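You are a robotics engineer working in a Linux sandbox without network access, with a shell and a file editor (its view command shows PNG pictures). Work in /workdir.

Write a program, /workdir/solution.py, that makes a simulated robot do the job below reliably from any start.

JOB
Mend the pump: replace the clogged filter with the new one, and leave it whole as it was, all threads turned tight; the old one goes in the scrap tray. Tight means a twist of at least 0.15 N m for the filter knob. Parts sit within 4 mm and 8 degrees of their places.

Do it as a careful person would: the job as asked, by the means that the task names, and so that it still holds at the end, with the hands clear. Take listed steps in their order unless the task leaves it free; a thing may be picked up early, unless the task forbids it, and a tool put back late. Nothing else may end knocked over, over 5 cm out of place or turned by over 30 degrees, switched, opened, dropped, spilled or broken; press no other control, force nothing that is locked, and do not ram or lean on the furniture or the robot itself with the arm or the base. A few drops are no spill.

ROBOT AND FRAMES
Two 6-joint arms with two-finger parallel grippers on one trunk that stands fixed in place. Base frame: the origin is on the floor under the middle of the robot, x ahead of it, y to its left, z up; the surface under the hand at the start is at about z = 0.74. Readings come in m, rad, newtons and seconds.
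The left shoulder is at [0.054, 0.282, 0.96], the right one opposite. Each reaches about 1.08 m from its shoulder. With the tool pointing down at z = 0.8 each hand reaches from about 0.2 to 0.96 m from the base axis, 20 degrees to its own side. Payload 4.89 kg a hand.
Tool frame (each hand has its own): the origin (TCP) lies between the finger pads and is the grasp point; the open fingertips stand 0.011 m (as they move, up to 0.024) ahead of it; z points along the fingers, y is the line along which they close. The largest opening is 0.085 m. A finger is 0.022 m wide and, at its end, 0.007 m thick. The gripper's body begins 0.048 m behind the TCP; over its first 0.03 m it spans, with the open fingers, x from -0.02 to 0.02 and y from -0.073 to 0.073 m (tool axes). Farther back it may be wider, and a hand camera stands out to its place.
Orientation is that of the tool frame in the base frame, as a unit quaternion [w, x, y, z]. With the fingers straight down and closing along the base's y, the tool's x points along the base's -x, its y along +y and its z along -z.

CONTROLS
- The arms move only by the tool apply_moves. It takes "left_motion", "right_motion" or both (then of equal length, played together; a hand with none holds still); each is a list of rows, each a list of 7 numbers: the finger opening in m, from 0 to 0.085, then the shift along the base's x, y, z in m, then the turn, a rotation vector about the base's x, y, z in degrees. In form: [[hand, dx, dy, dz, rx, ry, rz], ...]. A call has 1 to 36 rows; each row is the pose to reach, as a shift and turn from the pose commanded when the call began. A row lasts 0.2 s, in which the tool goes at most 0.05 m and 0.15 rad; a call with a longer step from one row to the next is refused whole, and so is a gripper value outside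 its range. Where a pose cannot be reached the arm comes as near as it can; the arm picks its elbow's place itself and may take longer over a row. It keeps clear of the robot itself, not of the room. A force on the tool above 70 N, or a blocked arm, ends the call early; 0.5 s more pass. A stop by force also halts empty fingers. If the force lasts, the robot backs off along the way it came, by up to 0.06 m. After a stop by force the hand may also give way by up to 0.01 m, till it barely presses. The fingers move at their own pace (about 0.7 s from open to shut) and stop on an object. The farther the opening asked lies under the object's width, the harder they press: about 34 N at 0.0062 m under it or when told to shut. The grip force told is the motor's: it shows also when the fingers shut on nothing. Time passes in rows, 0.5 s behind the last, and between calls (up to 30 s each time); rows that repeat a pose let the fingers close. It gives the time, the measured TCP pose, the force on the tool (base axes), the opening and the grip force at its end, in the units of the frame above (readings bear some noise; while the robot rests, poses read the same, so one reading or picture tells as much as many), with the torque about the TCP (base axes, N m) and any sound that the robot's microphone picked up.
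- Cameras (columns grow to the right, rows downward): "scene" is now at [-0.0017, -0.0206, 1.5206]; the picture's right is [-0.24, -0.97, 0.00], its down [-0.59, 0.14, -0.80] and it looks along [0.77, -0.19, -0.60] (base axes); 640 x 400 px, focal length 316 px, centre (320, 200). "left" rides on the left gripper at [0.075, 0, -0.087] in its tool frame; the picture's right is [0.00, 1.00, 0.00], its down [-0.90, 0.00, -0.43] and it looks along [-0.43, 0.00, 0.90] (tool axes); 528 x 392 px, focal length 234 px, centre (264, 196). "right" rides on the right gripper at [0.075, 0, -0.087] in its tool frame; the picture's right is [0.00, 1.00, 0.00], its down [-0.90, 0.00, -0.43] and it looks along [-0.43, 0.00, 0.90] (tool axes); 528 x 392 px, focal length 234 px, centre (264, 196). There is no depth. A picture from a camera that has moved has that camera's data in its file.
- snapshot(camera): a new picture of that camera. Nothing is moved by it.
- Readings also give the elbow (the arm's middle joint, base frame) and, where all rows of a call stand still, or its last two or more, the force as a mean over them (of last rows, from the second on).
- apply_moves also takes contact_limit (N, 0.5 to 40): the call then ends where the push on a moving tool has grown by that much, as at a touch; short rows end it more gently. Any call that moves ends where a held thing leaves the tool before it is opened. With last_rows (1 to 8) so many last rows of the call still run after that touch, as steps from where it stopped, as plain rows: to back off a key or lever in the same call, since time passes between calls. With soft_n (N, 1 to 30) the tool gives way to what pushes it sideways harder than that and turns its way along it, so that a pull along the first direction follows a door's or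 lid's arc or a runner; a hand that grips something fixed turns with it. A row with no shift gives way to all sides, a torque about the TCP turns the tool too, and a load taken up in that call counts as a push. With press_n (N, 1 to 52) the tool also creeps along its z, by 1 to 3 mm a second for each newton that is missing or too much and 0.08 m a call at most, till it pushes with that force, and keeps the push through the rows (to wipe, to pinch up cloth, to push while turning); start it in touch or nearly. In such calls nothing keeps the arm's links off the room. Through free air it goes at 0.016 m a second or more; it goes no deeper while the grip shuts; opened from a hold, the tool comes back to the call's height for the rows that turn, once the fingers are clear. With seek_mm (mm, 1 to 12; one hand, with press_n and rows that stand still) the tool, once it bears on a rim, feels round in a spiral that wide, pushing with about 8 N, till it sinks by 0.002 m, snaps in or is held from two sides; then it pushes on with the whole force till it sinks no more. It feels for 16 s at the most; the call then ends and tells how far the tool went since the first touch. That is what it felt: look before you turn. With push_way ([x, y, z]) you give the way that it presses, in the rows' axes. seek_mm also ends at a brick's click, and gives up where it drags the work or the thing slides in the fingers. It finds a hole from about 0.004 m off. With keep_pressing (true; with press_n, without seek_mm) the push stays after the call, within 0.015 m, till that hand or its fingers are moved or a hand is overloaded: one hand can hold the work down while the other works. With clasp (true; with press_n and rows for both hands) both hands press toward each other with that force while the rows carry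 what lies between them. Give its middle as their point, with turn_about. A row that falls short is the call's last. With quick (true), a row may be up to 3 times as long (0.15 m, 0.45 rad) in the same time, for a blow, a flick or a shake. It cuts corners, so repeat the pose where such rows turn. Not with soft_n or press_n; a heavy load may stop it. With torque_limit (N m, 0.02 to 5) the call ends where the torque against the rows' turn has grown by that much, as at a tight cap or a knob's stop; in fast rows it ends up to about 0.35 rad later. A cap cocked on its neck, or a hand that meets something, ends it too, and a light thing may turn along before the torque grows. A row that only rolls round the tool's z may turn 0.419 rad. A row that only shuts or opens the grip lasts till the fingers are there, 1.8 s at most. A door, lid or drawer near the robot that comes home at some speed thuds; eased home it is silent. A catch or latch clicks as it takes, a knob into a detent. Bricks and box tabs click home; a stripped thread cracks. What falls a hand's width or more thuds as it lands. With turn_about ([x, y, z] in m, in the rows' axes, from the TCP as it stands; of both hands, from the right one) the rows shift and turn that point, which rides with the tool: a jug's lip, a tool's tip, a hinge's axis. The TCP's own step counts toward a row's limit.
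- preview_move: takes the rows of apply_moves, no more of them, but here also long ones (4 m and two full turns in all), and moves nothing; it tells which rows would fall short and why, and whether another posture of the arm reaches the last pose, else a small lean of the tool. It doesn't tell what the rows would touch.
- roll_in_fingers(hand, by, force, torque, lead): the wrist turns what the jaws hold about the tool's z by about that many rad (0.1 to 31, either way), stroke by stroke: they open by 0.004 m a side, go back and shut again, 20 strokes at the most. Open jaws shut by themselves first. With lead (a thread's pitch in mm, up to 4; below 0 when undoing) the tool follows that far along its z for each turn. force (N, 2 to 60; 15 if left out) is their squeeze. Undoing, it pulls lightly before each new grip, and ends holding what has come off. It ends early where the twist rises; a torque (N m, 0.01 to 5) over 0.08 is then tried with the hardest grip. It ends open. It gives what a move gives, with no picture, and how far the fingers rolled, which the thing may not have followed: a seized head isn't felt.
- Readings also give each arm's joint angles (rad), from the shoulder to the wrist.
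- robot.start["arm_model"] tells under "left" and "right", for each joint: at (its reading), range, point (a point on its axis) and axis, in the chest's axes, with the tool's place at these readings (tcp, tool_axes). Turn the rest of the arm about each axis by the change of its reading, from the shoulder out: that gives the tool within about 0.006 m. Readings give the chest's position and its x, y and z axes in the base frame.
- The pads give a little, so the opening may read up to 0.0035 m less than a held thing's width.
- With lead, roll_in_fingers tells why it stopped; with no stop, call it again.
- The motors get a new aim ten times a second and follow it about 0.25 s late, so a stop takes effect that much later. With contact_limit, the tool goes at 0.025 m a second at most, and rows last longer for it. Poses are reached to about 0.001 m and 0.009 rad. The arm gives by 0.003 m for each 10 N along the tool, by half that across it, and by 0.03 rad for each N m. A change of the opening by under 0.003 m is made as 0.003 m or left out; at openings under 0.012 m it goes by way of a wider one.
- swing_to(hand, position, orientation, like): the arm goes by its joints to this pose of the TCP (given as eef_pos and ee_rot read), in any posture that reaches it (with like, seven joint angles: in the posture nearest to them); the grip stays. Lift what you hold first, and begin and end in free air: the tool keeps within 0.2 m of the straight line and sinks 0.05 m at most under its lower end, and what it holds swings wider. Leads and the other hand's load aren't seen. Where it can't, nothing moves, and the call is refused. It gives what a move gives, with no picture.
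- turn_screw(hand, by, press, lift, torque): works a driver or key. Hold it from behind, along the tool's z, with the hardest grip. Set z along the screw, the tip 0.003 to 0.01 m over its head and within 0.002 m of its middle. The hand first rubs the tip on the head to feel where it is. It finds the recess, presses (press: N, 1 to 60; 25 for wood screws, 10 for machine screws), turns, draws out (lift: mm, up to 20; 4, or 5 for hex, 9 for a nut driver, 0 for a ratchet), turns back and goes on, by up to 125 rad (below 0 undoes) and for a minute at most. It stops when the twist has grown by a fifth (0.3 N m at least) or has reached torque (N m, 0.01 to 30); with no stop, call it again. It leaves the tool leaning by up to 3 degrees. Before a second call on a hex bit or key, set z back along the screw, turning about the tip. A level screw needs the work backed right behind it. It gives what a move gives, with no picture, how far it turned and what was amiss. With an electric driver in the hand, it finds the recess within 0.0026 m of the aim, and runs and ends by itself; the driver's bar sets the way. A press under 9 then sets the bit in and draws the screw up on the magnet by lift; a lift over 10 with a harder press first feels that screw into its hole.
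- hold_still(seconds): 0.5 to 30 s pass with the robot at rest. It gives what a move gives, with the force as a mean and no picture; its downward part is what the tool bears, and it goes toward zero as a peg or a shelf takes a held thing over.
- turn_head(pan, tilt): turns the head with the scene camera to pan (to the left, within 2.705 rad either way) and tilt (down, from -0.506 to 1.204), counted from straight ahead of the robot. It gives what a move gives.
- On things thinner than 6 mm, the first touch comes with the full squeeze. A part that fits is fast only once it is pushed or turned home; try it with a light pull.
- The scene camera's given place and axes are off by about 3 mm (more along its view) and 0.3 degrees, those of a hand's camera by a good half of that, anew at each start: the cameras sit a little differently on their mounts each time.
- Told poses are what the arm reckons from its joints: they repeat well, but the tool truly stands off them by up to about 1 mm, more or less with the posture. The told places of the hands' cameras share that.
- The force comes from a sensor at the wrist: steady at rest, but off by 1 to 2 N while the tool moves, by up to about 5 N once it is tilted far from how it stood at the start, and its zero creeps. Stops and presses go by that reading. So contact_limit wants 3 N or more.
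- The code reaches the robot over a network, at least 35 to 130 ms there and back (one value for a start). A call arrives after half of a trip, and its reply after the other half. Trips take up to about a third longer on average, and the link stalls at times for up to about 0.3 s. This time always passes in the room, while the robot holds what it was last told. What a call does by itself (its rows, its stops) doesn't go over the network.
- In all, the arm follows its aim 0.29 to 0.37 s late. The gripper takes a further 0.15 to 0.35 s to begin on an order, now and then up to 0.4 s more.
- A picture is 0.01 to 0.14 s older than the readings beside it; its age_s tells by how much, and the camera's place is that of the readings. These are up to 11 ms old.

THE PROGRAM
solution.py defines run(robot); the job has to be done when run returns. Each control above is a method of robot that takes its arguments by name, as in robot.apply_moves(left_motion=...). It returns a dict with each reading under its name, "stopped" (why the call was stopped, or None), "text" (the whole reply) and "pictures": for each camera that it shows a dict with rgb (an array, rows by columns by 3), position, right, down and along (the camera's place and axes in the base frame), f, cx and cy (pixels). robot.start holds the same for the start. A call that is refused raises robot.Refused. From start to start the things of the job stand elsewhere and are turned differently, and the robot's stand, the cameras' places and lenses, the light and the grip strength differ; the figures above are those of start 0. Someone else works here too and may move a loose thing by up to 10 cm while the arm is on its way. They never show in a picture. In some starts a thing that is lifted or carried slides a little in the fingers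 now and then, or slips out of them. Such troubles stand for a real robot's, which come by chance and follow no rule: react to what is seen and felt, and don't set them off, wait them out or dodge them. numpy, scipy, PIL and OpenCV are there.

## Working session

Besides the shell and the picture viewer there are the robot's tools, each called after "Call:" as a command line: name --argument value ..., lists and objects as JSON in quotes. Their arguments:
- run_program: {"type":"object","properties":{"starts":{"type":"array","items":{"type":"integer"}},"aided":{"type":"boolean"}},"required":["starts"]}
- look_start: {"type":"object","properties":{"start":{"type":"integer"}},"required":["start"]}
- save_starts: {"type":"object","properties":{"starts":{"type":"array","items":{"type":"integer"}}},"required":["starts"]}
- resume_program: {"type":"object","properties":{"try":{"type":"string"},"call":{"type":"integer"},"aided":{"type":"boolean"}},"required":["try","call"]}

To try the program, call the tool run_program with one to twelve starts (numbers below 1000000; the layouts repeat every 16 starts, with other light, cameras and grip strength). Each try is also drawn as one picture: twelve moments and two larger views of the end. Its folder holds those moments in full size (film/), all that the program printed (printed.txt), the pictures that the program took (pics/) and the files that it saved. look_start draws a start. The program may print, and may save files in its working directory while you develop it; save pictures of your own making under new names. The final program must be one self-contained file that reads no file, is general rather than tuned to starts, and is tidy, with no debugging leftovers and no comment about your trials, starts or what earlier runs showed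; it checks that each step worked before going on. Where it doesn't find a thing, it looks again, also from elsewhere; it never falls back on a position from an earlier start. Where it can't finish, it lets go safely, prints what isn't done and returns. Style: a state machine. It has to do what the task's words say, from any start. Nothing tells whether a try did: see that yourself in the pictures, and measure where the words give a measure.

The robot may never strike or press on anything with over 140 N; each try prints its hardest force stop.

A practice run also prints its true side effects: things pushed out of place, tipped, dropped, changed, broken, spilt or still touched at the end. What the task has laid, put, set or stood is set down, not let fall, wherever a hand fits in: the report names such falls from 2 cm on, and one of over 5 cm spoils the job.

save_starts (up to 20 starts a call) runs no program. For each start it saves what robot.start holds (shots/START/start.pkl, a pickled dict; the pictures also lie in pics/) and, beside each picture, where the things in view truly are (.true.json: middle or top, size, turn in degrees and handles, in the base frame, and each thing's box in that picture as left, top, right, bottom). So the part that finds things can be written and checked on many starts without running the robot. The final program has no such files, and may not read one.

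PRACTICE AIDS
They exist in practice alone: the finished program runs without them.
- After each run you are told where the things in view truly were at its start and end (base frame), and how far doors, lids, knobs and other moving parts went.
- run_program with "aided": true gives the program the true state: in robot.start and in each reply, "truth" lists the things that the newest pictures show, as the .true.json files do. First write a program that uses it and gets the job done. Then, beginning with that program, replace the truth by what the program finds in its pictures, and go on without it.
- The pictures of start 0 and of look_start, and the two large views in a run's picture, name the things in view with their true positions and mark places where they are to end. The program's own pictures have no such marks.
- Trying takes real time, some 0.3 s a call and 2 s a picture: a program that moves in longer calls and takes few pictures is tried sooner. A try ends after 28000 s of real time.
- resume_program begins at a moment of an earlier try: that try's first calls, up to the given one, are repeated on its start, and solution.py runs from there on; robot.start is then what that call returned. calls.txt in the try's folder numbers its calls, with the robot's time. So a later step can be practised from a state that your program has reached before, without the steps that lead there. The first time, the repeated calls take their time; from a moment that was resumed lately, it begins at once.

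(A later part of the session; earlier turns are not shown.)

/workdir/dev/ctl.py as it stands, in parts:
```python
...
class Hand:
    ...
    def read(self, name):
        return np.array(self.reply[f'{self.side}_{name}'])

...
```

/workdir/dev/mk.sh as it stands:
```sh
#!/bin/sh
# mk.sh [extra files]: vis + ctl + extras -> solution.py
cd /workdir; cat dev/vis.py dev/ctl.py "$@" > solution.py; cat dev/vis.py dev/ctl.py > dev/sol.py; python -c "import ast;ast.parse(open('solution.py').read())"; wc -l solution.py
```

```bash
cd /workdir; sed -n 480,1016p dev/ctl.py
```

```text
        self.misses = []    # (part, hand, yaw) of grasps that failed

    def run(self):
        state, setbacks = State.FIND_PUMP, 0
        for _ in range(self.MOST_STEPS):
            try:
                state = getattr(self, state.name.lower())()
            except (Setback, self.robot.Refused) as setback:
                print(f'Setback: {setback}')
                state, setbacks = State.RECOVER, setbacks + 1
            if state is State.DONE:
                return
            if setbacks > self.MOST_SETBACKS:
                break
        raise GiveUp('too many setbacks')

    # -- ways and plans

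    def use(self, hand):
        """Make this the working hand; the other one goes out of its way."""
        if self.hand not in (None, hand):
            self.travel(self.hand.rest)
        self.hand = hand

    def travel(self, goal, opening=None):
        """Take the working hand to a stance over all that stands between; a load is kept low."""
        hand = self.hand
        margin = hand.load.margin - .002 if hand.load else .01
        hand.opening = opening or hand.opening
        body, way = hand.body(), hand.way_to(goal)
        heights = np.array([step.position[2] for step in way])
        if hand.load:
            heights[1:-1] = heights.min()
        for i, step in enumerate(way):
            points = step.carry(body) - step.position[2] * UP
            while heights[i] < 1.1 and self.bench.clearance(points + heights[i] * UP) < margin:
                heights[i] += .004
        apart = np.abs(np.subtract.outer(range(len(way)), range(len(way))))
        heights = (heights - .02 * np.maximum(apart - 1, 0)).max(1)
        way = [step.raised(z - step.position[2]) for step, z in zip(way, heights)]
        if hand.load:
            blocked = hand.move(way + [goal], .02, contact_limit=10)
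        else:
            blocked = hand.move(way[:-1:2] + [way[-1], goal], BRISK)
        if blocked or np.linalg.norm(hand.position - goal.position) > .02 or np.abs(hand.frame - goal.frame).max() > .06:
            hand.resync()
            raise Setback('the hand did not get where it was sent')
        if np.linalg.norm(hand.position - goal.position) > .003:
            hand.move([goal])

    def merit(self, hand, part, pose, stances):
        """How well a hand can work at these stances by a loose part; None if it cannot."""
        slack = min(hand.slack(stance.raised(rise)) for stance in stances for rise in (0, .06))
        if slack < .006:
            return None
        jaws, floor = jaws_for(part, pose), underside(part, pose) + .003
        body = np.vstack([gripper_body(jaws.open), gripper_body(jaws.holding)])
        room = min(self.bench.clearance(stance.carry(body), floor, [part]) for stance in stances)
        tried = sum(p is part and h is hand and abs(yaw - stances[0].yaw) < 25 for p, h, yaw in self.misses)
        return None if room < -.004 else 1000 * min(room, .012) + 100 * min(slack, .03) + 2 * (hand is self.main) - 2 * tried

    def plan_grasp(self, part, pose):
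        """The best hand and stance to pick a loose part up from above."""
        yaws = bearing(pose.axis) + np.array([0, 180]) if lying(pose) else range(-180, 180, 15)
        tilts = (0, 12, 24, -12, -24) if lying(pose) else (0, 12, 24)
        shifts = (0, .006, -.006) if pose.vague else (0,)
        plans = []
        for hand, yaw, tilt, shift in product(self.hands, yaws, tilts, shifts):
            stance = hand.unwound(grasp_stance(part, pose, yaw, tilt))
            stance = stance.shifted(shift * stance.frame[:, 0] * FLAT)
            merit = self.merit(hand, part, pose, [stance])
            if merit is not None:
                if part is OLD:
                    direct = self.tray_stance(hand, self.load_at(part, pose, stance), tilt) is not None
                else:
                    direct = hand is self.main and tilt == 0
                plans.append((merit + 5 * direct - .015 * abs(stance.yaw) - .3 * abs(tilt) - 600 * abs(shift), hand, stance))
        if not plans:
            raise Setback(f'the {part.name} lies where no hand gets at it')
        return max(plans, key=lambda plan: plan[0])[1:]

    def plan_tip(self, part, pose):
        """The best hand, stance and final tilt to tip a toppled part over where it lies, or None."""
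        turns = ((-62, 48),) if part is PLATE else ((35, -55), (-55, 35))
        plans = []
        for hand, tilts in product(self.hands, turns):
            for yaw in [bearing(-np.sign(tilts[0]) * pose.axis)] if lying(pose) else range(-180, 180, 30):
                stance = hand.unwound(tipping_stance(part, pose, yaw, tilts))
                after = hand.stance_for(self.load_at(part, pose, stance), pose.centre, underside(part, pose), yaw, tilts[1])
                merit = self.merit(hand, part, pose, [stance, stance._replace(tilt=0).raised(.02), after])
                if merit is not None and merit > 12:
                    plans.append((merit - .015 * abs(stance.yaw), hand, stance, tilts[1]))
        return max(plans, key=lambda plan: plan[0])[1:] if plans else None

    @staticmethod
    def load_at(part, pose, stance):
        return Load(part, Pose((pose.centre - stance.position) @ stance.frame, pose.axis @ stance.frame), jaws_for(part, pose))

    def tray_stance(self, hand, load, tilt):
        """The stance in which a hand sets its load into the tray, or None if it cannot reach."""
        stance = hand.stance_for(load, self.bench.tray, TRAY_FLOOR, 0, tilt)
        return stance if min(hand.slack(stance), hand.slack(stance.raised(.06))) > .008 else None

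    def free_places(self):
        """Places on the table in front of the board that are clear of the other parts, nearest first."""
        places = [self.bench.pump + [x, y, 0] for x in (-.15, -.24) for y in (0, .09, -.09, .18, -.18)]
        return [place for place in places if all(span(place, pose.centre) > .085 for pose in self.bench.loose.values())]

    # -- handling

    def examine(self, part):
        """Look at a loose part from close by until it is seen at rest where it was expected."""
        for _ in range(8):
            pose = self.bench.loose[part]
            hand, stance = self.plan_grasp(part, pose)
            self.use(hand)
            self.travel(stance.raised(.045), jaws_for(part, pose).open)
            sightings = self.bench.sightings(hand.look(), part, pose.centre, .16)
            if not sightings or sightings[0][0] < .5:
                raise Setback(f'the {part.name} is not where it was')
            found = sightings[0][1]
            self.bench.note(part, found)
            if np.linalg.norm(found.centre - pose.centre) < .003 and abs(found.axis @ pose.axis) > .99:
                return found
            hand.wait(1.)
        raise Setback(f'the {part.name} does not keep still')

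    def close_in(self, part, pose, stance):
        """Bring the open fingers down round a part."""
        self.travel(stance.raised(.045), jaws_for(part, pose).open)
        if self.hand.feel(stance, 6., GENTLE) > .003:
            raise Setback(f'the fingers met something above the {part.name}')

    def clasp(self, part, pose):
        hand, jaws = self.hand, jaws_for(part, pose)
        hand.shut(jaws)
        if not hand.holds(jaws):
            raise Setback(f'the fingers did not get the {part.name}')
        hand.take_hold(part, pose, jaws)

    def pick_up(self, part, hand, stance):
        """Grip a loose part and lift it a little."""
        pose = self.bench.loose[part]
        self.use(hand)
        self.misses.append((part, hand, stance.yaw))
        self.close_in(part, pose, stance)
        found, score = fit(hand.look(), part, pose, level_shifts(.002) + [.001 * UP], reach=8.)
        if not pose.vague and (score < .35 or span(found.centre, pose.centre) > .004):
            raise Setback(f'the {part.name} has moved')
        self.clasp(part, pose)
        covered = part is PLATE and self.bench.covered()
        del self.bench.loose[part]
        hand.move([hand.aim.raised(.05 if covered else .018)])
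        picture = hand.check_load()
        self.misses.pop()
        if covered and hand.cage_hangs(picture):
            hand.load.caged = True
            del self.bench.loose[CAGE]

    def pump_rests(self, picture):
        """Whether the label or the end plate shows where it would with the pump down in its nest."""
        place = self.bench.pump
        pump, score = pump_by_label(picture, place)
        if score > .55 and span(pump, place) < .002:
            return True
        picture = picture.without(placed(1.1 * self.hand.load.part.points, self.hand.carried()))
        return fit(picture, PLATE, standing(PLATE, place, PLATE.seat), level_shifts(.0005), reach=3.)[1] > .55

    def lift_off_rod(self):
        """Draw the held part straight up in short stages; the pump is light, so see each time that it stays down."""
        hand, start = self.hand, self.hand.aim
        for _ in range(8):
            rise = min(ROD_TIP + hand.load.margin - hand.lowest(), .015)
            if rise < .002:
                return
            hand.move([hand.aim.raised(rise)])
            if not self.pump_rests(hand.check_load()):
                hand.feel(start, 8.)
                raise Setback(f'the pump came up with the {self.release()[0].part.name}')

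    def release(self):
        """Open the fingers; gives what they held and where it was."""
        hand = self.hand
        load, pose, hand.load = hand.load, hand.carried(), None
        hand.grip(load.jaws.open)
        return load, pose

    def set_down(self, place, yaw, tilt):
        """Lower the load onto a place until it bears, let go and draw back."""
        hand, level = self.hand, self.bench.level(place)
        self.travel(hand.stance_for(hand.load, place, level, yaw, tilt).raised(hand.load.margin + .002))
        if hand.load.caged:
            hand.load.caged = hand.cage_hangs(hand.look())
        goal = hand.stance_for(hand.load, place, level, yaw, tilt)
        for _ in range(2):
            left = hand.feel(goal.raised(-.006), 3.5)
            if left < .01:
                break
        if left > .006 + hand.load.margin:
            raise Setback(f'something is in the way of the {hand.load.part.name}')
        load, pose = self.release()
        axis = unit(pose.axis * FLAT) if lying(pose) else np.sign(pose.axis[2]) * UP
        z = level + CAGE.height * load.caged + (load.part.radius if lying(pose) else load.part.height / 2)
        self.bench.note(load.part, Pose(pose.centre * FLAT + z * UP, axis))
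        hand.move([hand.aim.raised(.045)], .02)

    def slide_down(self, level):
        """Lower the load along the rod, trying a little to each side where it snags; gives whether it got down."""
        hand = self.hand
        middle = hand.aim.position * FLAT
        for offset in [None, *circle(.0009, 0, 4), *circle(.0017, 0, 8)]:
            if offset is not None:
                above = hand.aim.raised(.002)
                hand.move([above, above._replace(position=middle + offset + above.position * UP)], CREEP)
            hand.feel(hand.aim.raised(level - .003 - hand.lowest()), 3.)
            if hand.lowest() < level + .002:
                return True
        return False

    def overview(self, place):
        """A picture of the surroundings of a place from well above it."""
        hand = max(self.hands, key=lambda h: 0.1 * (h is self.main) - abs(place[1] - h.shoulder[1]) / 3)
        stance = Stance(place * FLAT + [-.06, 0, 1.03])
        while hand.slack(stance) < .01 and stance.position[0] > .4:
            stance = stance.shifted(-.02 * EX)
        self.use(hand)
        self.travel(stance, WIDE)
        return hand.look()

    def scene(self):
        return Picture(self.robot.snapshot(camera='scene')['pictures']['scene'])

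    def vantage_points(self):
        """Pictures in which to look for a part, from the pump outward."""
        for y, x in product((0., .35, -.35), (0., -.2)):
            place = self.bench.pump + [x, y, 0]
            yield self.overview(place), place

    def locate_pump(self, picture):
        pump, score = pump_by_label(picture, self.bench.pump)
        if score > .5:
            self.bench.pump = pump
        return score > .5

    # -- states

    def find_pump(self):
        for hand in self.hands:
            hand.move([hand.rest], BRISK)
        for pan in (None, 0., .35, -.35):
            if pan is not None:
                self.robot.turn_head(pan=pan, tilt=.75)
            picture = self.scene()
            pump, likeness = find_pump(picture, .75 * EX, .5)
            tray = find_tray(picture, pump, .45)
            if likeness > .4 and tray is not None:
                self.bench = Bench(pump, tray)
                self.main = max(self.hands, key=lambda h: h.slack(Stance(pump + .93 * UP)))
                return State.CALIBRATE
        raise GiveUp('the pump and the scrap tray were not found')

    def calibrate(self):
        """Turn the camera round the pump to learn the pump's axis and how the camera sits on the hand."""
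        bench, hand = self.bench, self.main
        pump, likeness = find_pump(self.overview(bench.pump), bench.pump, .12)
        if likeness < .35:
            raise Setback('the pump is not where it seemed to be')
        bench.pump, views = pump, []
        for yaw, z in ((0, .98), (80, .935), (-80, .935), (0, .92)):
            self.travel(Stance(pump + z * UP, yaw), WIDE)
            picture = hand.look().without(placed(KNOB.points * [1.25, 1.25, 1], standing(KNOB, pump, KNOB.seat)))
            views.append((picture, hand.frame @ DOWN))
        pump, mount, score = calibrate(views, pump)
        if score < .5:
            raise Setback('the end plate was not made out')
        bench.pump, hand.mount, self.calibrated = pump, hand.mount + mount, True
        return State.INSPECT

    def inspect(self):
        """See what is on the pump and choose the next step."""
        bench, self.part = self.bench, None
        self.use(self.main)
        for offset in ([0, 0, .93], [-.02, 0, .95], [-.04, 0, .93]):
            self.travel(Stance(bench.pump + offset), WIDE)
            picture = self.main.look()
            if self.locate_pump(picture):
                break
        else:
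            raise Setback('the pump was not made out')
        tray = find_tray(picture, bench.tray, .15)
        bench.tray = bench.tray if tray is None else tray
        bench.stack = bench.read_stack(picture)
        for part in bench.stack:
            bench.loose.pop(part, None)
        for part in [OLD] + MENDED:
            if part not in bench.stack and part not in bench.loose:
                self.part = part
                return State.SEARCH
        if OLD in bench.loose and not bench.in_tray(bench.loose[OLD].centre, .04):
            return State.SCRAP
        if bench.stack != MENDED[:len(bench.stack)]:
            return State.UNSCREW if bench.stack[-1] is KNOB else State.TAKE_OFF
        if bench.stack != MENDED:
            return State.FETCH
        return State.FINISH if self.tight else State.RUN_DOWN

    def search(self):
        """Look round for a missing part until it is seen clearly; failing that, take the likeliest sighting."""
        bench, part = self.bench, self.part
        for _ in range(2):
            sightings = [(.45, None)]
            for picture, place in self.vantage_points():
                sightings += bench.sightings(picture, part, place, .32)
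                if bench.before and span(place, bench.pump) < .01:
                    sightings += [(.7 if part is KNOB else .6, pose) for pose in bench.newcomers(picture, part)]
                score, pose = max(sightings, key=lambda sighting: sighting[0])
                if score > .65:
                    break
            if pose:
                if score < .65 and bench.doubt(part, pose.centre):  # it may lean on something
                    pose = standing(part, pose.centre, bench.level(pose.centre))._replace(vague=True)
                bench.note(part, pose)
                return State.RESCUE if pose.vague else State.INSPECT
            bench.doubts.clear()
        raise GiveUp(f'the {part.name} was not found')

    def unscrew(self):
        hand, pose = self.main, standing(KNOB, self.bench.pump, KNOB.seat)
        self.bench.before = self.bench.before or self.bench.masked(self.overview(self.bench.pump), KNOB)
        self.close_in(KNOB, pose, grasp_stance(KNOB, pose, 0, 0))
        self.tight, start = False, hand.position
        for force in (20, 20, 30, 40):
            ending = hand.roll(by=-31, force=force, lead=-1.)
            if 'come off' in ending or 'nothing' in ending:
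                break
        if not ('come off' in ending and hand.holds(KNOB.jaws)):
            raise Setback('the knob did not come off its thread')
        hand.opening = KNOB.jaws.shut
        hand.take_hold(KNOB, Pose(pose.centre + (hand.position[2] - start[2] - .001) * UP, UP), KNOB.jaws)
        self.bench.stack.pop()
        self.lift_off_rod()
        return State.PARK

    def take_off(self):
        part = self.bench.stack[-1]
        pose = standing(part, self.bench.pump, part.seat)
        self.close_in(part, pose, grasp_stance(part, pose, 0, 0))
        self.clasp(part, pose)
        self.bench.stack.pop()
        self.hand.load.caged = part is PLATE and CAGE in self.bench.stack
        self.lift_off_rod()
        return State.SCRAP if part is OLD else State.PARK

    def park(self):
        """Stand the load on a free place where the hand that needs it next can take it."""
        hand, tilt = self.hand, round(self.hand.aim.tilt)
        takers = self.hands if hand.load.part is OLD else [self.main]
        for place, yaw in product(self.free_places(), (0, 90, -90, 150, -150)):
            stance = hand.stance_for(hand.load, place, TABLE, yaw, tilt)
            if hand.slack(stance.raised(.06)) > .02 and all(h.slack(Stance(place + .86 * UP)) > .02 for h in takers):
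                self.set_down(place, yaw, tilt)
                return State.INSPECT
        raise GiveUp(f'there is no room for the {hand.load.part.name}')

    def scrap(self):
        if self.hand.load is None:
            self.part = OLD
            self.pick_up(OLD, *self.plan_grasp(OLD, self.examine(OLD)))
        hand, tilt = self.hand, round(self.hand.aim.tilt)
        if self.tray_stance(hand, hand.load, tilt) is None:
            return State.PARK
        self.set_down(self.bench.tray, 0, tilt)
        return State.INSPECT

    def fetch(self):
        """Pick up the next part of the pump; it is fitted only from an upright, unslid grip of the main hand."""
        wanted = MENDED[len(self.bench.stack)]
        part = self.part = PLATE if wanted is CAGE and self.bench.covered() else wanted
        pose = self.examine(part)
        if part is not wanted and not self.bench.covered() or part is CAGE and self.bench.covered():
            return State.FETCH
        if pose.axis[2] < .9:
            return State.STAND_UP
        hand, stance = self.plan_grasp(part, pose)
        self.pick_up(part, hand, stance)
        ready = hand is self.main and stance.tilt == 0 and not hand.load.slid and (part is wanted or hand.load.caged)
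        return State.FIT if ready else State.PARK

    def stand_up(self):
        """Tip a toppled part a quarter turn toward upright, or first move it to where there is room for that."""
        part = self.part
        pose = self.bench.loose[part]
        plan = self.plan_tip(part, pose)
        if plan:
            hand, stance, tilt = plan
            self.pick_up(part, hand, stance)
            self.set_down(pose.centre, stance.yaw, tilt)
            return State.FETCH
        hand, stance = self.plan_grasp(part, pose)
        self.pick_up(part, hand, stance)
        for place, yaw in product(self.free_places()[::-1], (0, 45, -45, 90, -90, 135, -135)):
            goal = hand.stance_for(hand.load, place, TABLE, yaw, stance.tilt)
            there = Pose(goal.carry(hand.load.pose.centre), goal.frame @ hand.load.pose.axis)
            if hand.slack(goal.raised(.06)) > .02 and self.plan_tip(part, there):
                self.set_down(place, yaw, stance.tilt)
                return State.FETCH
        return State.PARK

    def rescue(self):
        """Pick a part up however it lies, to put it on the open table where it can be made out."""
        self.pick_up(self.part, *self.plan_grasp(self.part, self.bench.loose[self.part]))
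        self.hand.load.slid = True
        return State.PARK

    def fit(self):
        """Bring the load over the rod, line it up by the picture and lower it home."""
        hand, bench, load = self.hand, self.bench, self.hand.load
        self.travel(hand.stance_for(load, bench.pump, ROD_TIP + .012, 0, 0))
        picture = hand.check_load()
        if load.slid or not self.locate_pump(picture) or load.caged and not hand.cage_hangs(picture):
            return State.PARK
        for gap in (.006, .002):
            miss = (bench.pump - hand.carried().centre) * FLAT
            hand.feel(hand.aim.shifted(miss + (ROD_TIP + gap - hand.lowest()) * UP))
        if load.part is KNOB:
            return State.START_THREAD
        if load.part is NEW and self.slide_down(ROD_TIP - .015):
            hand.check_load()
        if load.slid or not self.slide_down(CAGE.seat if load.caged else load.part.seat):
            self.lift_off_rod()
            return State.PARK
        bench.stack += [CAGE] * load.caged + [load.part]
        self.release()
        hand.move([Stance(hand.aim.position * FLAT + .92 * UP)], .02)
        return State.INSPECT

    def start_thread(self):
        """Keep the knob pressed lightly onto the rod through its first turn, so that it stays on when it is let go."""
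        hand = self.hand
        hand.feel(hand.aim.raised(-.008))
        hand.move([hand.aim._replace(yaw=hand.aim.yaw - 120)], press_n=4.)
        hand.resync()
        hand.load, self.run_on = None, 0.
        self.bench.stack.append(KNOB)
        return State.RUN_DOWN

    def run_down(self):
        """Roll the knob down its thread; if it binds long before its seat, it sits askew and has to come off again."""
        hand, pose = self.main, standing(KNOB, self.bench.pump, KNOB.seat)
        if hand.position[2] > .91:
            self.close_in(KNOB, pose, grasp_stance(KNOB, pose, 0, 0).raised(.002))
        for _ in range(3):
            ending = hand.roll(by=31, force=20, lead=1., torque=.2)
            self.run_on += abs(hand.reply['fingers rolled'])
            if ending:
                break
        if 'twist' not in ending:
            raise Setback('the knob did not run down its thread')
        hand.grip(KNOB.jaws.open + .005)
        hand.move([hand.aim.raised(.03)])
        return State.TIGHTEN if self.run_on > self.THREAD / 2 else State.UNSCREW

    def tighten(self):
        """Turn the knob on in small steps until the wrist feels the full twist."""
        hand, pose = self.main, standing(KNOB, self.bench.pump, KNOB.seat)
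        self.close_in(KNOB, pose, grasp_stance(KNOB, pose, 0, 0))
        hand.shut(KNOB.jaws)
        zero, twist = hand.read('ft_torque')[2], 0.
        while twist < self.TWIST and hand.aim.yaw > -100 and hand.holds(KNOB.jaws):
            hand.play([hand.aim._replace(yaw=hand.aim.yaw - 3)] * 2)
            twist = hand.read('ft_torque')[2] - zero
        if twist < self.TWIST:
            raise Setback('the knob did not come tight')
        self.tight = True
        hand.grip(KNOB.jaws.open)
        hand.move([hand.aim.raised(.035)])
        return State.INSPECT

    def recover(self):
        """After a setback: stand a load down, or open and rise, and let things come to rest."""
        hand = self.hand
        if not self.calibrated:
            return State.FIND_PUMP
        if self.part in self.bench.loose:
            self.bench.forget(self.part)
        if hand.load:
            hand.load.slid = True
            hand.move([hand.aim.raised(.02)])
            return State.PARK
        hand.grip(min(WIDE, max(hand.opening, float(hand.read('gripper_width')) + .02)))
        hand.move([hand.aim.raised(.06)], .02)
        hand.wait(2.)
        return State.INSPECT

    def finish(self):
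        """See that the clogged filter lies in the tray, and take the hands away."""
        bench = self.bench
        picture = self.overview((bench.pump + bench.tray) / 2)
        tray = find_tray(picture, bench.tray, .2)
        bench.tray = bench.tray if tray is None else tray
        sightings = bench.sightings(picture, OLD, bench.tray, .08)
        if not any(score > .5 and bench.in_tray(pose.centre, .04) for score, pose in sightings):
            del bench.loose[OLD]
            return State.INSPECT
        self.travel(self.hand.rest)
        return State.DONE

    # -- giving up

    def let_go(self):
        """Set down what is still held and lift the hand away."""
        hand = self.hand
        if hand is None:
            return
        if hand.load:
            hand.load = None
            hand.feel(hand.aim.raised(TABLE + .02 - hand.position[2]), pace=GENTLE)
        hand.grip(min(WIDE, float(hand.read('gripper_width')) + .02))
        hand.move([hand.aim._replace(position=hand.aim.position * FLAT + .96 * UP), hand.rest], .02)

    def undone(self):
        stack, loose = (self.bench.stack, self.bench.loose) if self.bench else ([], {})
        steps = [f'fitting the {part.name}' for i, part in enumerate(MENDED) if stack[:i + 1] != MENDED[:i + 1]]
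        if OLD not in loose or not self.bench.in_tray(loose[OLD].centre):
            steps.insert(0, 'scrapping the clogged filter')
        return steps + ['tightening the knob'] * (not self.tight)


def run(robot):
    job = Job(robot)
    try:
        job.run()
        print('The pump is mended and the clogged filter is in the scrap tray.')
    except GiveUp as reason:
        print(f'Giving up: {reason}. Not done: {", ".join(job.undone()) or "the last check"}.')
        with suppress(robot.Refused):
            job.let_go()
```

```bash
cd /workdir; cat dev/log.py; ls runs | tail -14; grep -n -B14 -A3 "did not get the clogged" runs/035_start84/log.txt | cut -c1-260 | head -90
```

```text
# ======== development logging only
import pickle, time, traceback
_N = {'knob': 'filter knob', 'plate': 'filter end plate', 'cage': 'filter cage', 'old': 'clogged filter', 'new': 'new filter', 'tray': 'scrap tray', 'pump': 'bath water pump'}
_G = dict(truth={}, n=0, state='start', calls=0, job=None, t=0, last=None)
_KEY = {KNOB: 'knob', PLATE: 'plate', CAGE: 'cage', OLD: 'old', NEW: 'new'}
np.set_printoptions(precision=4, suppress=True, linewidth=200)
class Spy:
    def __init__(s, robot):
        s._r, s.start, s.Refused = robot, robot.start, robot.Refused; s._note(robot.start); _G['last'] = robot.start
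        if 'arm_model' in robot.start: pickle.dump({k: v for k, v in robot.start.items() if k != 'pictures'}, open('000_start.pkl', 'wb'))
    def _note(s, r):
        for t in r.get('truth') or []: _G['truth'][t['name']] = t
    def __getattr__(s, name):
        f = getattr(s._r, name)
        def call(**kw):
            r = f(**kw); s._note(r); _G['calls'] += 1
            if name == 'snapshot':
                _G['n'] += 1; job = _G['job']; cam = kw['camera']; h = job and job.hand
                extra = dict(mount={x.side: x.mount for x in job.hands}, pump=job.bench and job.bench.pump, tray=job.bench and job.bench.tray,
                             stack=job.bench and [_KEY[p] for p in job.bench.stack], loose=job.bench and {_KEY[p]: tuple(q) for p, q in job.bench.loose.items()},
                             load=h and h.load and (_KEY[h.load.part], tuple(h.load.pose), h.load.marks, h.load.caged)) if job else {}
                pickle.dump(dict(pic=r['pictures'][cam], truth=dict(_G['truth']), side=cam, call=_G['calls'], read={k: v for k, v in _G['last'].items() if k not in ('pictures', 'truth', 'arm_model')}, **extra),
                            open('%03d_%s%s.pkl' % (_G['n'], _G['state'], '_scene' * (cam == 'scene')), 'wb'))
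            elif 't' in r:
                _G['t'] = r['t']; _G['last'] = r
                heard = [l for l in r['text'].split('\n') if 'heard' in l]
                if (r['stopped'] or heard) and not _G.get('quiet'):
                    side = kw.get('hand') or ('left' if 'left_motion' in kw else 'right')
                    print('   #%d t%.0f' % (_G['calls'], r['t']), name[:5], [k for k in kw if k in ('press_n', 'seek_mm')] or '', str(r['stopped']).split('): ')[-1][:48], *heard, r[side + '_eef_pos'], r[side + '_force'])
            return r
        return call
def _true(n):
    t = _G['truth'].get(_N[n]); return t and (np.array(t['centre']), t['tilt'])
def _wrap(cls, name, before=None, after=None):
    f = getattr(cls, name)
    def g(self, *a, **k):
        if before: before(self, *a)
        r = f(self, *a, **k)
        if after: after(self, r, *a)
        return r
    setattr(cls, name, g)
def _enter(name):
    def before(job):
        _G['state'] = name; _G['job'] = job
        if name != 'inspect': print('%s #%d t%.0f p%d' % (name.upper(), _G['calls'], _G['t'], _G['n']), (job.hand.load.part.name if job.hand and job.hand.load else job.part.name if name in ('search', 'stand_up', 'rescue') else ''))
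    return before
for _s in State:
    if _s is not State.DONE: _wrap(Job, _s.name.lower(), _enter(_s.name.lower()))
def _err(n, c): t = _true(n); return '' if not t else 'err %s tilt %s' % (np.round((c - t[0]) * 1e3, 1), t[1])
_wrap(Job, 'inspect', after=lambda j, r: print('inspect p%d' % _G['n'], [_KEY[p] for p in j.bench.stack], j.bench.pump[:2], _err('pump', j.bench.pump + [.014, 0, .812])))
_wrap(Job, 'calibrate', after=lambda j, r: print('   main', j.main.side, 'mount', j.main.mount * 1e3))
_wrap(Bench, 'sightings', after=lambda b, r, pic, part, *a: print('   sight p%d' % _G['n'], _KEY[part], *(['%.2f' % r[0][0], r[0][1].centre.round(3), r[0][1].axis.round(2), _err(_KEY[part], r[0][1].centre), 'next %.2f' % max([s for s, q in r if q.axis @ r[0][1].axis < .9 or span(q.centre, r[0][1].centre) > .01] + [0])] if r else [])))
_wrap(Hand, 'take_hold', after=lambda h, r, part, *a: print('   hold', _KEY[part], h.side, 'yaw %.0f tilt %.0f' % h.aim[1:], h.read('gripper_width'), h.read('grip_force'), h.load.pose.centre * 1e3, _err(_KEY[part], h.carried().centre)))
def _checked(h, pic):
    marks, clear = h.track(pic); d = np.linalg.norm(marks - h.load.marks, axis=1).max()
    print('   load p%d shift %.1f' % (_G['n'], d), 'SLID' * h.load.slid, '' if clear else 'unclear', _err(_KEY[h.load.part], h.carried().centre))
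_wrap(Hand, 'check_load', after=_checked)
_wrap(Hand, 'cage_hangs', after=lambda h, r, pic: print('   cage hangs', r))
_wrap(Job, 'slide_down', before=lambda j, seat: print('   miss', j.hand.load.part.name, ((j.hand.carried().centre - j.bench.pump)[:2] * 1e3).round(1)), after=lambda j, r, seat: print('   seated', r, '%.1f' % ((j.hand.lowest() - seat) * 1e3)))
_wrap(Job, 'tighten', after=lambda j, r: print('   tight', j.tight, 'yaw %.0f' % j.hand.aim.yaw))
_wrap(Job, 'run_down', after=lambda j, r: print('   rolled %.1f' % j.run_on))
_wrap(Job, 'start_thread', after=lambda j, r: print('   started', j.hand.position, j.hand.read('force')))
_wrap(Job, 'pump_rests', after=lambda j, r, pic: r or print('   PUMP UP p%d' % _G['n']))
_wrap(Bench, 'newcomers', after=lambda b, r, pic, part: r and print('   hidden p%d' % _G['n'], r[0].centre.round(3), _err(_KEY[part], r[0].centre)))
_run = run
def main(robot): _run(robot)
def run(robot):
    t = time.process_time()
    import contextlib
    with open('log.txt', 'w', buffering=1) as f, contextlib.redirect_stdout(f):
        try: main(Spy(robot))
        except Exception: print(traceback.format_exc())
        print('END t%.0f cpu %.0f' % (_G['t'], time.process_time() - t))
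    text = open('log.txt').read(); print(text.count('Setback'), 'setbacks', text.count('DROP'), 'drops;', text.split('\n')[-3][:60])
033_start72
034_start65
035_start73
035_start74
035_start75
035_start76
035_start77
035_start78
035_start79
035_start80
035_start81
035_start82
035_start83
035_start84
24-   #52 t225 apply  the force on the tool changed by as much as was  [0.6303, 0.1601, 0.7688] [0.1, 0.6, 0.2]
25-inspect p21 ['old', 'cage'] [0.7803 0.0695] err [-0.7 -0.5  0. ] tilt 0
26-TAKE_OFF #56 t230 p21 
27-   hold cage left yaw 0 tilt 0 0.0468 20.5 [ -0.3977  -0.4488 -17.9975] err [-0.8 -0.3 -0. ] tilt 0
28-   load p23 shift 0.7   err [-0.7 -0.3 -0. ] tilt 0
29-   load p24 shift 0.4   err [-0.3 -0.2  0.5] tilt 0
30-   load p25 shift 0.9   err [-0.5 -0.4  0.4] tilt 0
31-   load p26 shift 0.8   err [-0.5 -0.2  0.2] tilt 0
32-   load p27 shift 0.7   err [-0.5 -0.4  0.2] tilt 0
33-PARK #71 t247 p27 cage
34-   #73 t260 apply  the force on the tool changed by as much as was  [0.6304, -0.02, 0.777] [0.5, 0.4, 0.8]
35-inspect p28 ['old'] [0.7802 0.0694] err [-0.8 -0.6  0. ] tilt 0
36-TAKE_OFF #77 t266 p28 
37-   #80 t273 apply  the held thing left the tool; the commanded pose [0.7798, 0.0696, 0.8484] [0.2, 1.3, 0.4]
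38:Setback: the fingers did not get the clogged filter
39-RECOVER #81 t276 p28 
40-inspect p29 ['old'] [0.7803 0.069 ] err [-0.7 -1.   0. ] tilt 0
41-TAKE_OFF #86 t283 p29 
42-   #89 t290 apply  the held thing left the tool; the commanded pose [0.7801, 0.0688, 0.8483] [-0.5, 0.1, 0.2]
43:Setback: the fingers did not get the clogged filter
44-RECOVER #90 t293 p29 
45-inspect p30 ['old'] [0.7806 0.0689] err [-0.4 -1.1  0. ] tilt 0
46-TAKE_OFF #95 t299 p30 
```

```bash
cd /workdir; ls runs/035_start84 | head -80 | tr '\n' ' '; sed -n 76,104p runs/035_start84/calls.txt | cut -c1-400; sed -n 44,80p runs/035_start84/log.txt | cut -c1-200; grep -h "hold old" runs/03[05]*/log.txt | cut -c1-100; grep -c "did not get" runs/03[05]*/log.txt | grep -v ":0"
```

```text
000_start.pkl 001_find_pump_scene.pkl 002_calibrate.pkl 003_calibrate.pkl 004_calibrate.pkl 005_calibrate.pkl 006_calibrate.pkl 007_inspect.pkl 008_search.pkl 009_inspect.pkl 010_unscrew.pkl 011_unscrew.pkl 012_unscrew.pkl 013_inspect.pkl 014_take_off.pkl 015_take_off.pkl 016_take_off.pkl 017_take_off.pkl 018_take_off.pkl 019_take_off.pkl 020_park.pkl 021_inspect.pkl 022_take_off.pkl 023_take_off.pkl 024_take_off.pkl 025_take_off.pkl 026_take_off.pkl 027_take_off.pkl 028_inspect.pkl 029_inspect.pkl 030_inspect.pkl 031_take_off.pkl 032_take_off.pkl 033_take_off.pkl 034_take_off.pkl 035_take_off.pkl 036_take_off.pkl 037_inspect.pkl 038_scrap.pkl 039_scrap.pkl 040_scrap.pkl 041_scrap.pkl 042_inspect.pkl 043_fetch.pkl 044_fetch.pkl 045_fetch.pkl 046_fetch.pkl 047_inspect.pkl 048_search.pkl 049_inspect.pkl 050_fetch.pkl 051_fetch.pkl 052_fetch.pkl 053_fetch.pkl 054_fit.pkl 055_inspect.pkl 056_fetch.pkl 057_fetch.pkl 058_fetch.pkl 059_fetch.pkl 060_fit.pkl 061_fit.pkl 062_inspect.pkl 063_fetch.pkl 064_fetch.pkl 065_fetch.pkl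 066_fetch.pkl 067_fit.pkl 068_inspect.pkl 069_fetch.pkl 070_fetch.pkl 071_fetch.pkl 072_fetch.pkl 073_fit.pkl 074_inspect.pkl 075_fetch.pkl 076_fetch.pkl 077_fetch.pkl 078_fetch.pkl 079_fit.pkl 76 265.8 s apply_moves
77 265.8 s snapshot
78 267.9 s apply_moves
79 270.6 s apply_moves
80 273.0 s apply_moves
81 275.6 s hold_still
82 277.1 s apply_moves
83 278.8 s apply_moves
84 281.4 s hold_still
85 282.9 s apply_moves
86 282.9 s snapshot
87 285.1 s apply_moves
88 287.8 s apply_moves
89 290.0 s apply_moves
90 292.6 s hold_still
91 293.5 s apply_moves
92 295.2 s apply_moves
93 297.7 s hold_still
94 299.2 s apply_moves
95 299.3 s snapshot
96 301.6 s apply_moves
97 304.3 s apply_moves
98 305.6 s apply_moves
99 308.2 s hold_still
100 308.3 s snapshot
101 309.6 s apply_moves
102 309.6 s snapshot
103 311.0 s apply_moves
104 311.0 s snapshot
RECOVER #90 t293 p29 
inspect p30 ['old'] [0.7806 0.0689] err [-0.4 -1.1  0. ] tilt 0
TAKE_OFF #95 t299 p30 
   hold old left yaw 0 tilt 0 0.0331 4.4 [ -0.4684  -0.7668 -18.9063] err [-0.4 -0.5 -0. ] tilt 0
   load p32 shift 0.6   err [-1.1 -0.6 -0.2] tilt 0
   load p33 shift 0.3   err [-0.9 -0.5  0.1] tilt 0
   load p34 shift 0.4   err [-0.8 -0.6  0.4] tilt 0
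   load p35 shift 0.4   err [-0.9 -0.8 -0. ] tilt 0
   load p36 shift 0.4   err [-0.8 -0.5  0.3] tilt 0
SCRAP #110 t315 p36 clogged filter
PARK #110 t315 p36 clogged filter
   #112 t330 apply  the force on the tool changed by as much as was  [0.6314, -0.1109, 0.7761] [0.3, 0.2, 0.6]
inspect p37 [] [0.7804 0.0687] err [-0.6 -1.3  0. ] tilt 0
SCRAP #116 t337 p37 
   sight p38 old 0.72 [ 0.632 -0.111  0.757] [0. 0. 1.] err [ 0.2 -0.1  0. ] tilt 0 next 0.34
   hold old right yaw 0 tilt 0 0.0329 4.7 [ -2.0688  -0.5656 -18.2   ] err [-1.8 -0.7  0. ] tilt 0
   load p41 shift 0.1   err [-1.1 -0.8 -0.2] tilt 0
   #129 t368 apply  the force on the tool changed by as much as was  [0.8077, -0.1173, 0.7933] [-0.9, 0.8, 2.3]
inspect p42 [] [0.7804 0.0688] err [-0.6 -1.2  0. ] tilt 0
FETCH #134 t381 p42 
   sight p43 new 1.04 [0.836 0.255 0.771] [0. 0. 1.] err [-0.5 -0.8  0. ] tilt 0 next 0.26
   hold new left yaw 0 tilt 0 0.0329 4.2 [ -0.2141  -0.7056 -18.3978] err [-0.8 -0.9  0. ] tilt 0
   load p46 shift 0.0   err [-0.7 -1.1 -0.1] tilt 0
FIT #144 t394 p46 new filter
   #145 t405 apply  the held thing left the tool; the commanded pose heard: thud [0.78, 0.0692, 0.918] [0.3, 0.6, -0.6]
Setback: the new filter slipped out of the fingers
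RECOVER #145 t405 p46 
inspect p47 [] [0.7807 0.0698] err [-0.3 -0.2  0. ] tilt 0
SEARCH #150 t413 p47 new filter
   sight p48 new 0.99 [0.783 0.215 0.771] [0. 0. 1.] err [-0.1 -0.1  0. ] tilt 180 next 0.55
   hidden p48 [0.786 0.219 0.771] err [2.7 3.8 0. ] tilt 180
inspect p49 [] [0.7808 0.0696] err [-0.2 -0.4  0. ] tilt 0
FETCH #154 t419 p49 
   sight p50 new 1.05 [0.783 0.215 0.771] [0. 0. 1.] err [-0.3 -0.1  0. ] tilt 180 next 0.26
   hold new left yaw 0 tilt 0 0.0324 3.3 [  0.3496  -0.4496 -17.9018] err [-0.2 -0.8  0. ] tilt 180
   load p53 shift 0.1   err [-0.4 -0.8  0.3] tilt 180
FIT #164 t432 p53 new filter
   hold old left yaw 0 tilt -0 0.0325 6.6 [  1.0317   1.331  -18.196 ] err [ 0.7  1.  -0. ] tilt 0
   hold old right yaw 0 tilt 0 0.0328 5.6 [ -0.7484   0.3292 -18.4992] err [-0.1  1.5 -0. ] tilt 0
   hold old left yaw 0 tilt 0 0.0331 5.0 [ -0.2971  -0.1319 -18.4992] err [ 0.3 -1.7  0. ] tilt 0
   hold old right yaw 0 tilt 0 0.0331 5.1 [  0.1472  -0.9143 -18.3   ] err [ 2.  -1.2  0. ] tilt 0
   hold old right yaw 0 tilt 0 0.0328 5.1 [ -0.6584   0.0935 -18.8036] err [-0.6 -0.2  0. ] tilt 0
   hold old right yaw 0 tilt 0 0.0327 5.1 [  0.1035   0.111  -18.1994] err [-0.2 -0.4  0. ] tilt 0
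   hold old right yaw 0 tilt 0 0.0329 5.0 [ -0.1168   0.4858 -18.5012] err [ 0.1  0.9 -0. ] tilt 0
   hold old right yaw 0 tilt 0 0.0331 4.2 [ -0.0985   0.5008 -18.1   ] err [-0.2  1.2  0. ] tilt 0
   hold old left yaw -0 tilt 0 0.0324 6.2 [ -0.0846  -0.0707 -18.8998] err [0.8 0.6 0. ] tilt 0
   hold old right yaw 0 tilt 0 0.0331 4.4 [  0.0546   0.4    -18.3004] err [1.1 0.4 0. ] tilt 0
   hold old right yaw 0 tilt 0 0.0331 4.7 [  0.1623   0.056  -18.3008] err [ 0.  -0.1  0. ] tilt 0
   hold old left yaw 0 tilt 0 0.0331 5.2 [ -0.0133  -0.4052 -18.7979] err [-0.2  0.2  0. ] tilt 0
   hold old right yaw 0 tilt 0 0.0331 4.7 [  2.4327   0.6635 -18.3   ] err [ 2.7 -0.1  0. ] tilt 0
   hold old left yaw 0 tilt 0 0.0328 4.5 [ -0.687   -0.0326 -18.4991] err [-0.4  0.4 -0. ] tilt 0
   hold old right yaw 0 tilt 0 0.0328 5.4 [  1.9705  -0.019  -18.6998] err [-0.6 -0.5  0. ] tilt 0
   hold old left yaw 0 tilt 0 0.0328 6.0 [  0.0905   0.6065 -18.902 ] err [-0.7  1.1 -0. ] tilt 0
   hold old right yaw 0 tilt 0 0.0328 5.5 [  2.2556   0.0402 -18.7   ] err [0.2 0.4 0. ] tilt 0
   hold old right yaw 0 tilt 0 0.0331 4.8 [  0.1356   0.1292 -18.2014] err [-0.3  0.1  0. ] tilt 0
   hold old right yaw 0 tilt 0 0.0331 5.3 [  1.0402   0.1872 -18.596 ] err [-0.8  0.6  0. ] tilt 0
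   hold old left yaw 0 tilt 0 0.0335 3.9 [  0.7829   0.19   -18.7969] err [0.2 0.2 0. ] tilt 0
   hold old left yaw 0 tilt 0 0.0323 5.7 [  0.0651  -0.6945 -18.901 ] err [ 0.4 -0.8  0. ] tilt 0
   hold old right yaw 0 tilt 0 0.0323 5.4 [  1.2389   1.4677 -18.3   ] err [1.6 1.3 0. ] tilt 0
   hold old right yaw 0 tilt 0 0.032 6.9 [  0.0696   0.7395 -18.3019] err [ 0.5  1.  -0. ] tilt 0
   hold old right yaw 0 tilt 0 0.0332 4.6 [ -0.5297  -0.163  -18.399 ] err [-0.5 -0.6  0. ] tilt 0
   hold old left yaw 0 tilt 0 0.0325 5.4 [  0.3137   0.1911 -18.    ] err [-0.3  0.6 -1. ] tilt 0
   hold old right yaw 0 tilt 0 0.0329 5.4 [ -0.0936   0.6271 -18.3998] err [1.8 1.7 0. ] tilt 0
   hold old right yaw 0 tilt 0 0.0324 6.2 [ -0.8636  -0.2636 -17.1997] err [-0.5 -0.4 -0. ] tilt 0
   hold old right yaw 0 tilt 0 0.0331 4.5 [ -0.8245   0.0071 -18.1999] err [-0.7 -0.2  0. ] tilt 0
   hold old right yaw 0 tilt 0 0.0335 6.9 [ -0.6189  -0.2913 -17.1963] err [-0.3 -0.2  0. ] tilt 0
   hold old right yaw 0 tilt 0 0.0331 4.8 [  0.5733  -0.3044 -18.5017] err [ 0.8 -1.2  0. ] tilt 0
   hold old right yaw 0 tilt 0 0.0327 4.9 [ -0.5259   0.1541 -18.6035] err [-0.6  0.3  0. ] tilt 0
   hold old left yaw 0 tilt 0 0.0331 4.4 [ -0.4684  -0.7668 -18.9063] err [-0.4 -0.5 -0. ] tilt 0
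   hold old right yaw 0 tilt 0 0.0329 4.7 [ -2.0688  -0.5656 -18.2   ] err [-1.8 -0.7  0. ] tilt 0
runs/030_start65/log.txt:1
runs/035_start84/log.txt:2
```

```bash
cd /workdir; cp solution.py dev/solution_logged.py; cat > solution.py <<'EOF'
def run(robot):
    def show(tag, r):
        print(tag, r.get('t'), r['left_gripper_width'], r['left_grip_force'], r['left_eef_pos'], r['left_force'], r.get('stopped'))
    show('start', robot.start)
    r = robot.apply_moves(left_motion=[[.0315,0,0,0,0,0,0]]); show('shut', r); print(r['text'][:900])
    r = robot.hold_still(seconds=2.); show('wait', r)
    r = robot.apply_moves(left_motion=[[.0315,0,0,0,0,0,0]]); show('shut again', r)
    r = robot.hold_still(seconds=2.); show('wait', r)
    r = robot.apply_moves(left_motion=[[.056,0,0,0,0,0,0]]); show('open', r)
    r = robot.apply_moves(left_motion=[[.0315,0,0,0,0,0,0]]); show('shut', r)
    r = robot.hold_still(seconds=2.); show('wait', r)
    r = robot.apply_moves(left_motion=[[.056,0,0,0,0,0,0]]); show('open', r)
    r = robot.apply_moves(left_motion=[[.0315,0,0,0,0,0,0]]); show('shut', r)
    r = robot.hold_still(seconds=2.); show('wait', r)
EOF
grep -n -B3 -A3 "did not get" runs/030_start65/log.txt | cut -c1-200
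```

```text
36-TAKE_OFF #77 t274 p28 
37-   #80 t282 apply  the held thing left the tool; the commanded pose [0.7804, -0.0307, 0.8492] [-0.2, 0.2, 0.2]
38-   #89 t300 apply  the held thing left the tool; the commanded pose [0.7805, -0.0303, 0.8489] [-0.5, 0.2, 0.1]
39:Setback: the fingers did not get the clogged filter
40-RECOVER #90 t302 p28 
41-inspect p29 ['old'] [ 0.7806 -0.0302] err [-0.4 -0.2  0. ] tilt 0
42-TAKE_OFF #95 t310 p29 
```

Call:
resume_program --try "035_start84" --call 79

```text
start 84: the program ran to its end; ended at 290 s after 10 calls; force stops 0; side effects: pump felt old is still touched; picture: runs/036_start84/film.png
truly, at the start (base frame, m): new filter middle [0.837, 0.256, 0.771], turned -136.0 degrees; filter cage middle [0.781, 0.07, 0.833], turned -90.0 degrees; filter end plate middle [0.781, 0.07, 0.859], turned -90.0 degrees; filter knob middle [0.781, 0.07, 0.875], turned -90.0 degrees; clogged filter middle [0.781, 0.07, 0.831], turned -90.0 degrees; pump scrap top [0.801, -0.115, 0.758], turned -90.0 degrees; scrap tray middle [0.801, -0.115, 0.765], turned -90.0 degrees; bath water pump middle [0.795, 0.07, 0.812], turned -90.0 degrees; slate service board middle [0.781, 0.07, 0.759], turned -90.0 degrees; small yellow t-shirt middle [0.899, -0.351, 0.772], its own corners (two of the hem, then the upper outer ends) [[0.82, -0.356, 0.741], [0.892, -0.347, 0.741], [0.948, -0.449, 0.741], [0.844, -0.274, 0.741]], the middle of its top edge [0.983, -0.373, 0.745], 20% lying open
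truly, at the end (base frame, m): new filter middle [0.837, 0.256, 0.771], turned -136.0 degrees; filter cage middle [0.631, -0.02, 0.759], turned -84.0 degrees; filter end plate middle [0.631, 0.16, 0.747], turned -89.0 degrees; filter knob middle [0.632, 0.069, 0.749], turned -99.0 degrees; clogged filter middle [0.781, 0.069, 0.831], turned -87.0 degrees; pump scrap top [0.801, -0.115, 0.758], turned -90.0 degrees; bath water pump middle [0.795, 0.07, 0.812], turned -89.0 degrees; slate service board middle [0.781, 0.07, 0.759], turned -90.0 degrees; scrap tray middle [0.801, -0.115, 0.765], turned -90.0 degrees; pump leaflet middle [0.994, 0.052, 0.873], turned -89.0 degrees; small yellow t-shirt middle [0.899, -0.351, 0.772], its own corners (two of the hem, then the upper outer ends) [[0.82, -0.356, 0.741], [0.892, -0.347, 0.741], [0.948, -0.449, 0.741], [0.844, -0.274, 0.741]], the middle of its top edge [0.983, -0.373, 0.745], 20% lying open
start 270.6 0.0559 0.1 [0.7807, 0.069, 0.8492] [0.3, 0.1, 0.0] None
shut 272.8 0.036 1.7 [0.7801, 0.069, 0.8487] [0.2, 0.0, 0.6] stopped in row 1 (left hand): the held thing left the tool; the commanded pose is now the measured one
t: 272.8
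left_eef_pos: [0.7801, 0.069, 0.8487]
left_ee_rot: [0.0, 0.002, 1.0, -0.003]
left_force: [0.2, 0.0, 0.6]
left_mean force: [0.48, 0.81, 1.14]
left_ft_torque: [-0.02, 0.06, 0.02]
left_gripper_width: 0.036
left_grip_force: 1.7
left_joint angles: [0.283, 0.869, 0.0, 1.079, 1.95, 1.566, 0.278]
left_elbow: [0.3699, 0.323, 1.2349]
right_eef_pos: [0.4801, -0.4203, 1.0799]
right_ee_rot: [0.0, 0.0, 1.0, 0.0]
right_force: [-0.3, -0.2, 1.4]
right_mean force: [-0.18, 0.04, 1.32]
right_ft_torque: [0.03, -0.07, 0.01]
right_gripper_width: 0.0852
right_grip_force: 0.1
right_joint angles: [-0.325, -0.213, 0.0, 1.92, 1.707, 1.571, -0.325]
right_elbow: [-0.023, -0.3849, 1.3749]
left joints allow a turn about the tool's z of: [3.316, -2.793]
chest position: [-0.0, 0.0, 0.9599]
chest axes: [[1.0, 0.0, 0.0], [0.0, 1.0, 0.0], [0.0, 0.0, 1.0]]
head pan, tilt: [0.396, 0.576]
stopped in row 1 (left hand):
wait 275.3 0.0331 4.8 [0.78, 0.0691, 0.8492] [0.5, 0.1, 0.6] None
shut again 276.2 0.0331 4.9 [0.78, 0.0691, 0.8492] [0.6, 0.3, 0.8] None
wait 278.8 0.0331 4.5 [0.78, 0.0692, 0.8492] [0.0, -0.1, 0.8] None
open 280.1 0.0559 0.0 [0.7799, 0.0692, 0.8492] [0.1, 0.2, -0.1] None
shut 281.6 0.0312 8.5 [0.78, 0.0693, 0.849] [0.4, 0.8, 1.1] None
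wait 284.1 0.0312 8.1 [0.7799, 0.0693, 0.849] [0.2, 0.7, 1.4] None
open 285.4 0.0559 0.1 [0.7799, 0.0693, 0.849] [-0.4, 0.6, 0.0] None
shut 287.1 0.0317 8.2 [0.78, 0.0696, 0.8493] [-0.9, 1.1, 2.8] None
wait 289.7 0.0317 8.6 [0.78, 0.0696, 0.8493] [-0.3, 0.6, 2.6] None
```

```bash
cd /workdir; sh dev/mk.sh; python -m pyflakes solution.py 2>&1 | head; awk 'length>120{print FILENAME": "FNR": "length": "$0}' dev/vis.py dev/ctl.py; python - <<'EOF'
import ast,re
src=open('solution.py').read(); t=ast.parse(src)
names=[n.name for n in ast.walk(t) if isinstance(n,(ast.FunctionDef,ast.ClassDef))]
for n in t.body:
    if isinstance(n,ast.Assign):
        for x in ast.walk(n.targets[0]):
            if isinstance(x,ast.Name): names.append(x.id)
    if isinstance(n,(ast.Import,ast.ImportFrom)):
        names+= [a.asname or a.name for a in n.names]
for n in names:
    c=len(re.findall(r'\b'+n+r'\b',src,re.I))
    if c<2: print('unused',n)
EOF
grep -n "tight" dev/ctl.py
```

```text
1424 solution.py
python3.13: No module named pyflakes
dev/vis.py: 23: 122: DARK, BLUE, BROWN, WHITE, PALE, ANY = (-.4, -.35, -.25), (-.6, 0., .6), (.6, 0., -.6), (.25, .25, .6), (.7, 0., -.4), None
dev/vis.py: 289: 122:             rows.append((np.hstack([place_error * pull[:, :2], -mount_error * pull @ rotation]), offset, weight, [score]))
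dev/vis.py: 350: 124:     colour, seen = picture.sample(picture.project(np.array([end_ring(picture, part, pose, r) for r in (.009, .013, .018)])))
dev/vis.py: 376: 131:         likeness *= np.mean([np.roll(np.minimum(20 * abs(slopes @ way), 2), np.rint(-way * part.radius / cell).astype(int), (0, 1))
dev/vis.py: 387: 129:     trays = [box for box in boxes[1:] if .09 < min(box[2:4]) * cell and max(box[2:4]) * cell < .17 and box[4] * cell ** 2 > .005]
dev/vis.py: 405: 130:     signs = [contrast(BLUE, blue - pale), contrast(DARK, dark - pale), contrast(DARK, board - pale), contrast(BLUE, board - nest)]
dev/ctl.py: 148: 128:         return min(self.arm - stretch, stretch - .25, own_side + .26, .2 * (2.8 - roll), .3 * (.85 - abs(normal @ frame[:, 2])))
dev/ctl.py: 347: 123:         return PLATE in self.loose and CAGE in self.loose and span(self.loose[PLATE].centre, self.loose[CAGE].centre) < .01
dev/ctl.py: 378: 134:         pump = [corners((-.042, .042), (-.042, .042), (BOARD, NEST_TOP)), corners((-.029, .029), (-.029, .029), (NEST_TOP, BODY_TOP)),
dev/ctl.py: 379: 125:                 corners((.028, .058), (-.01, .01), (.785, .808)), corners((-.004, .004), (-.004, .004), (BODY_TOP, ROD_TIP))]
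dev/ctl.py: 382: 125:         picture = picture.without(*(self.pump + body for body in pump), *(placed(part.points, pose) for part, pose in parts))
dev/ctl.py: 405: 127:         for level, pose in self.guesses(picture, part, middle, reach) + ([(self.level(known.centre), known)] if known else []):
dev/ctl.py: 423: 124:         return [standing(part, points[best], self.level(points[best]))._replace(vague=True)] if likeness[best] > .12 else []
dev/ctl.py: 524: 121:         if blocked or np.linalg.norm(hand.position - goal.position) > .02 or np.abs(hand.frame - goal.frame).max() > .06:
dev/ctl.py: 539: 125:         return None if room < -.004 else 1000 * min(room, .012) + 100 * min(slack, .03) + 2 * (hand is self.main) - 2 * tried
dev/ctl.py: 556: 125:                 plans.append((merit + 5 * direct - .015 * abs(stance.yaw) - .3 * abs(tilt) - 600 * abs(shift), hand, stance))
dev/ctl.py: 568: 124:                 after = hand.stance_for(self.load_at(part, pose, stance), pose.centre, underside(part, pose), yaw, tilts[1])
dev/ctl.py: 576: 127:         return Load(part, Pose((pose.centre - stance.position) @ stance.frame, pose.axis @ stance.frame), jaws_for(part, pose))
478:        self.tight = self.calibrated = False
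784:        return State.FINISH if self.tight else State.RUN_DOWN
810:        self.tight, start = False, hand.position
942:    def tighten(self):
952:            raise Setback('the knob did not come tight')
953:        self.tight = True
1005:        return steps + ['tightening the knob'] * (not self.tight)
```

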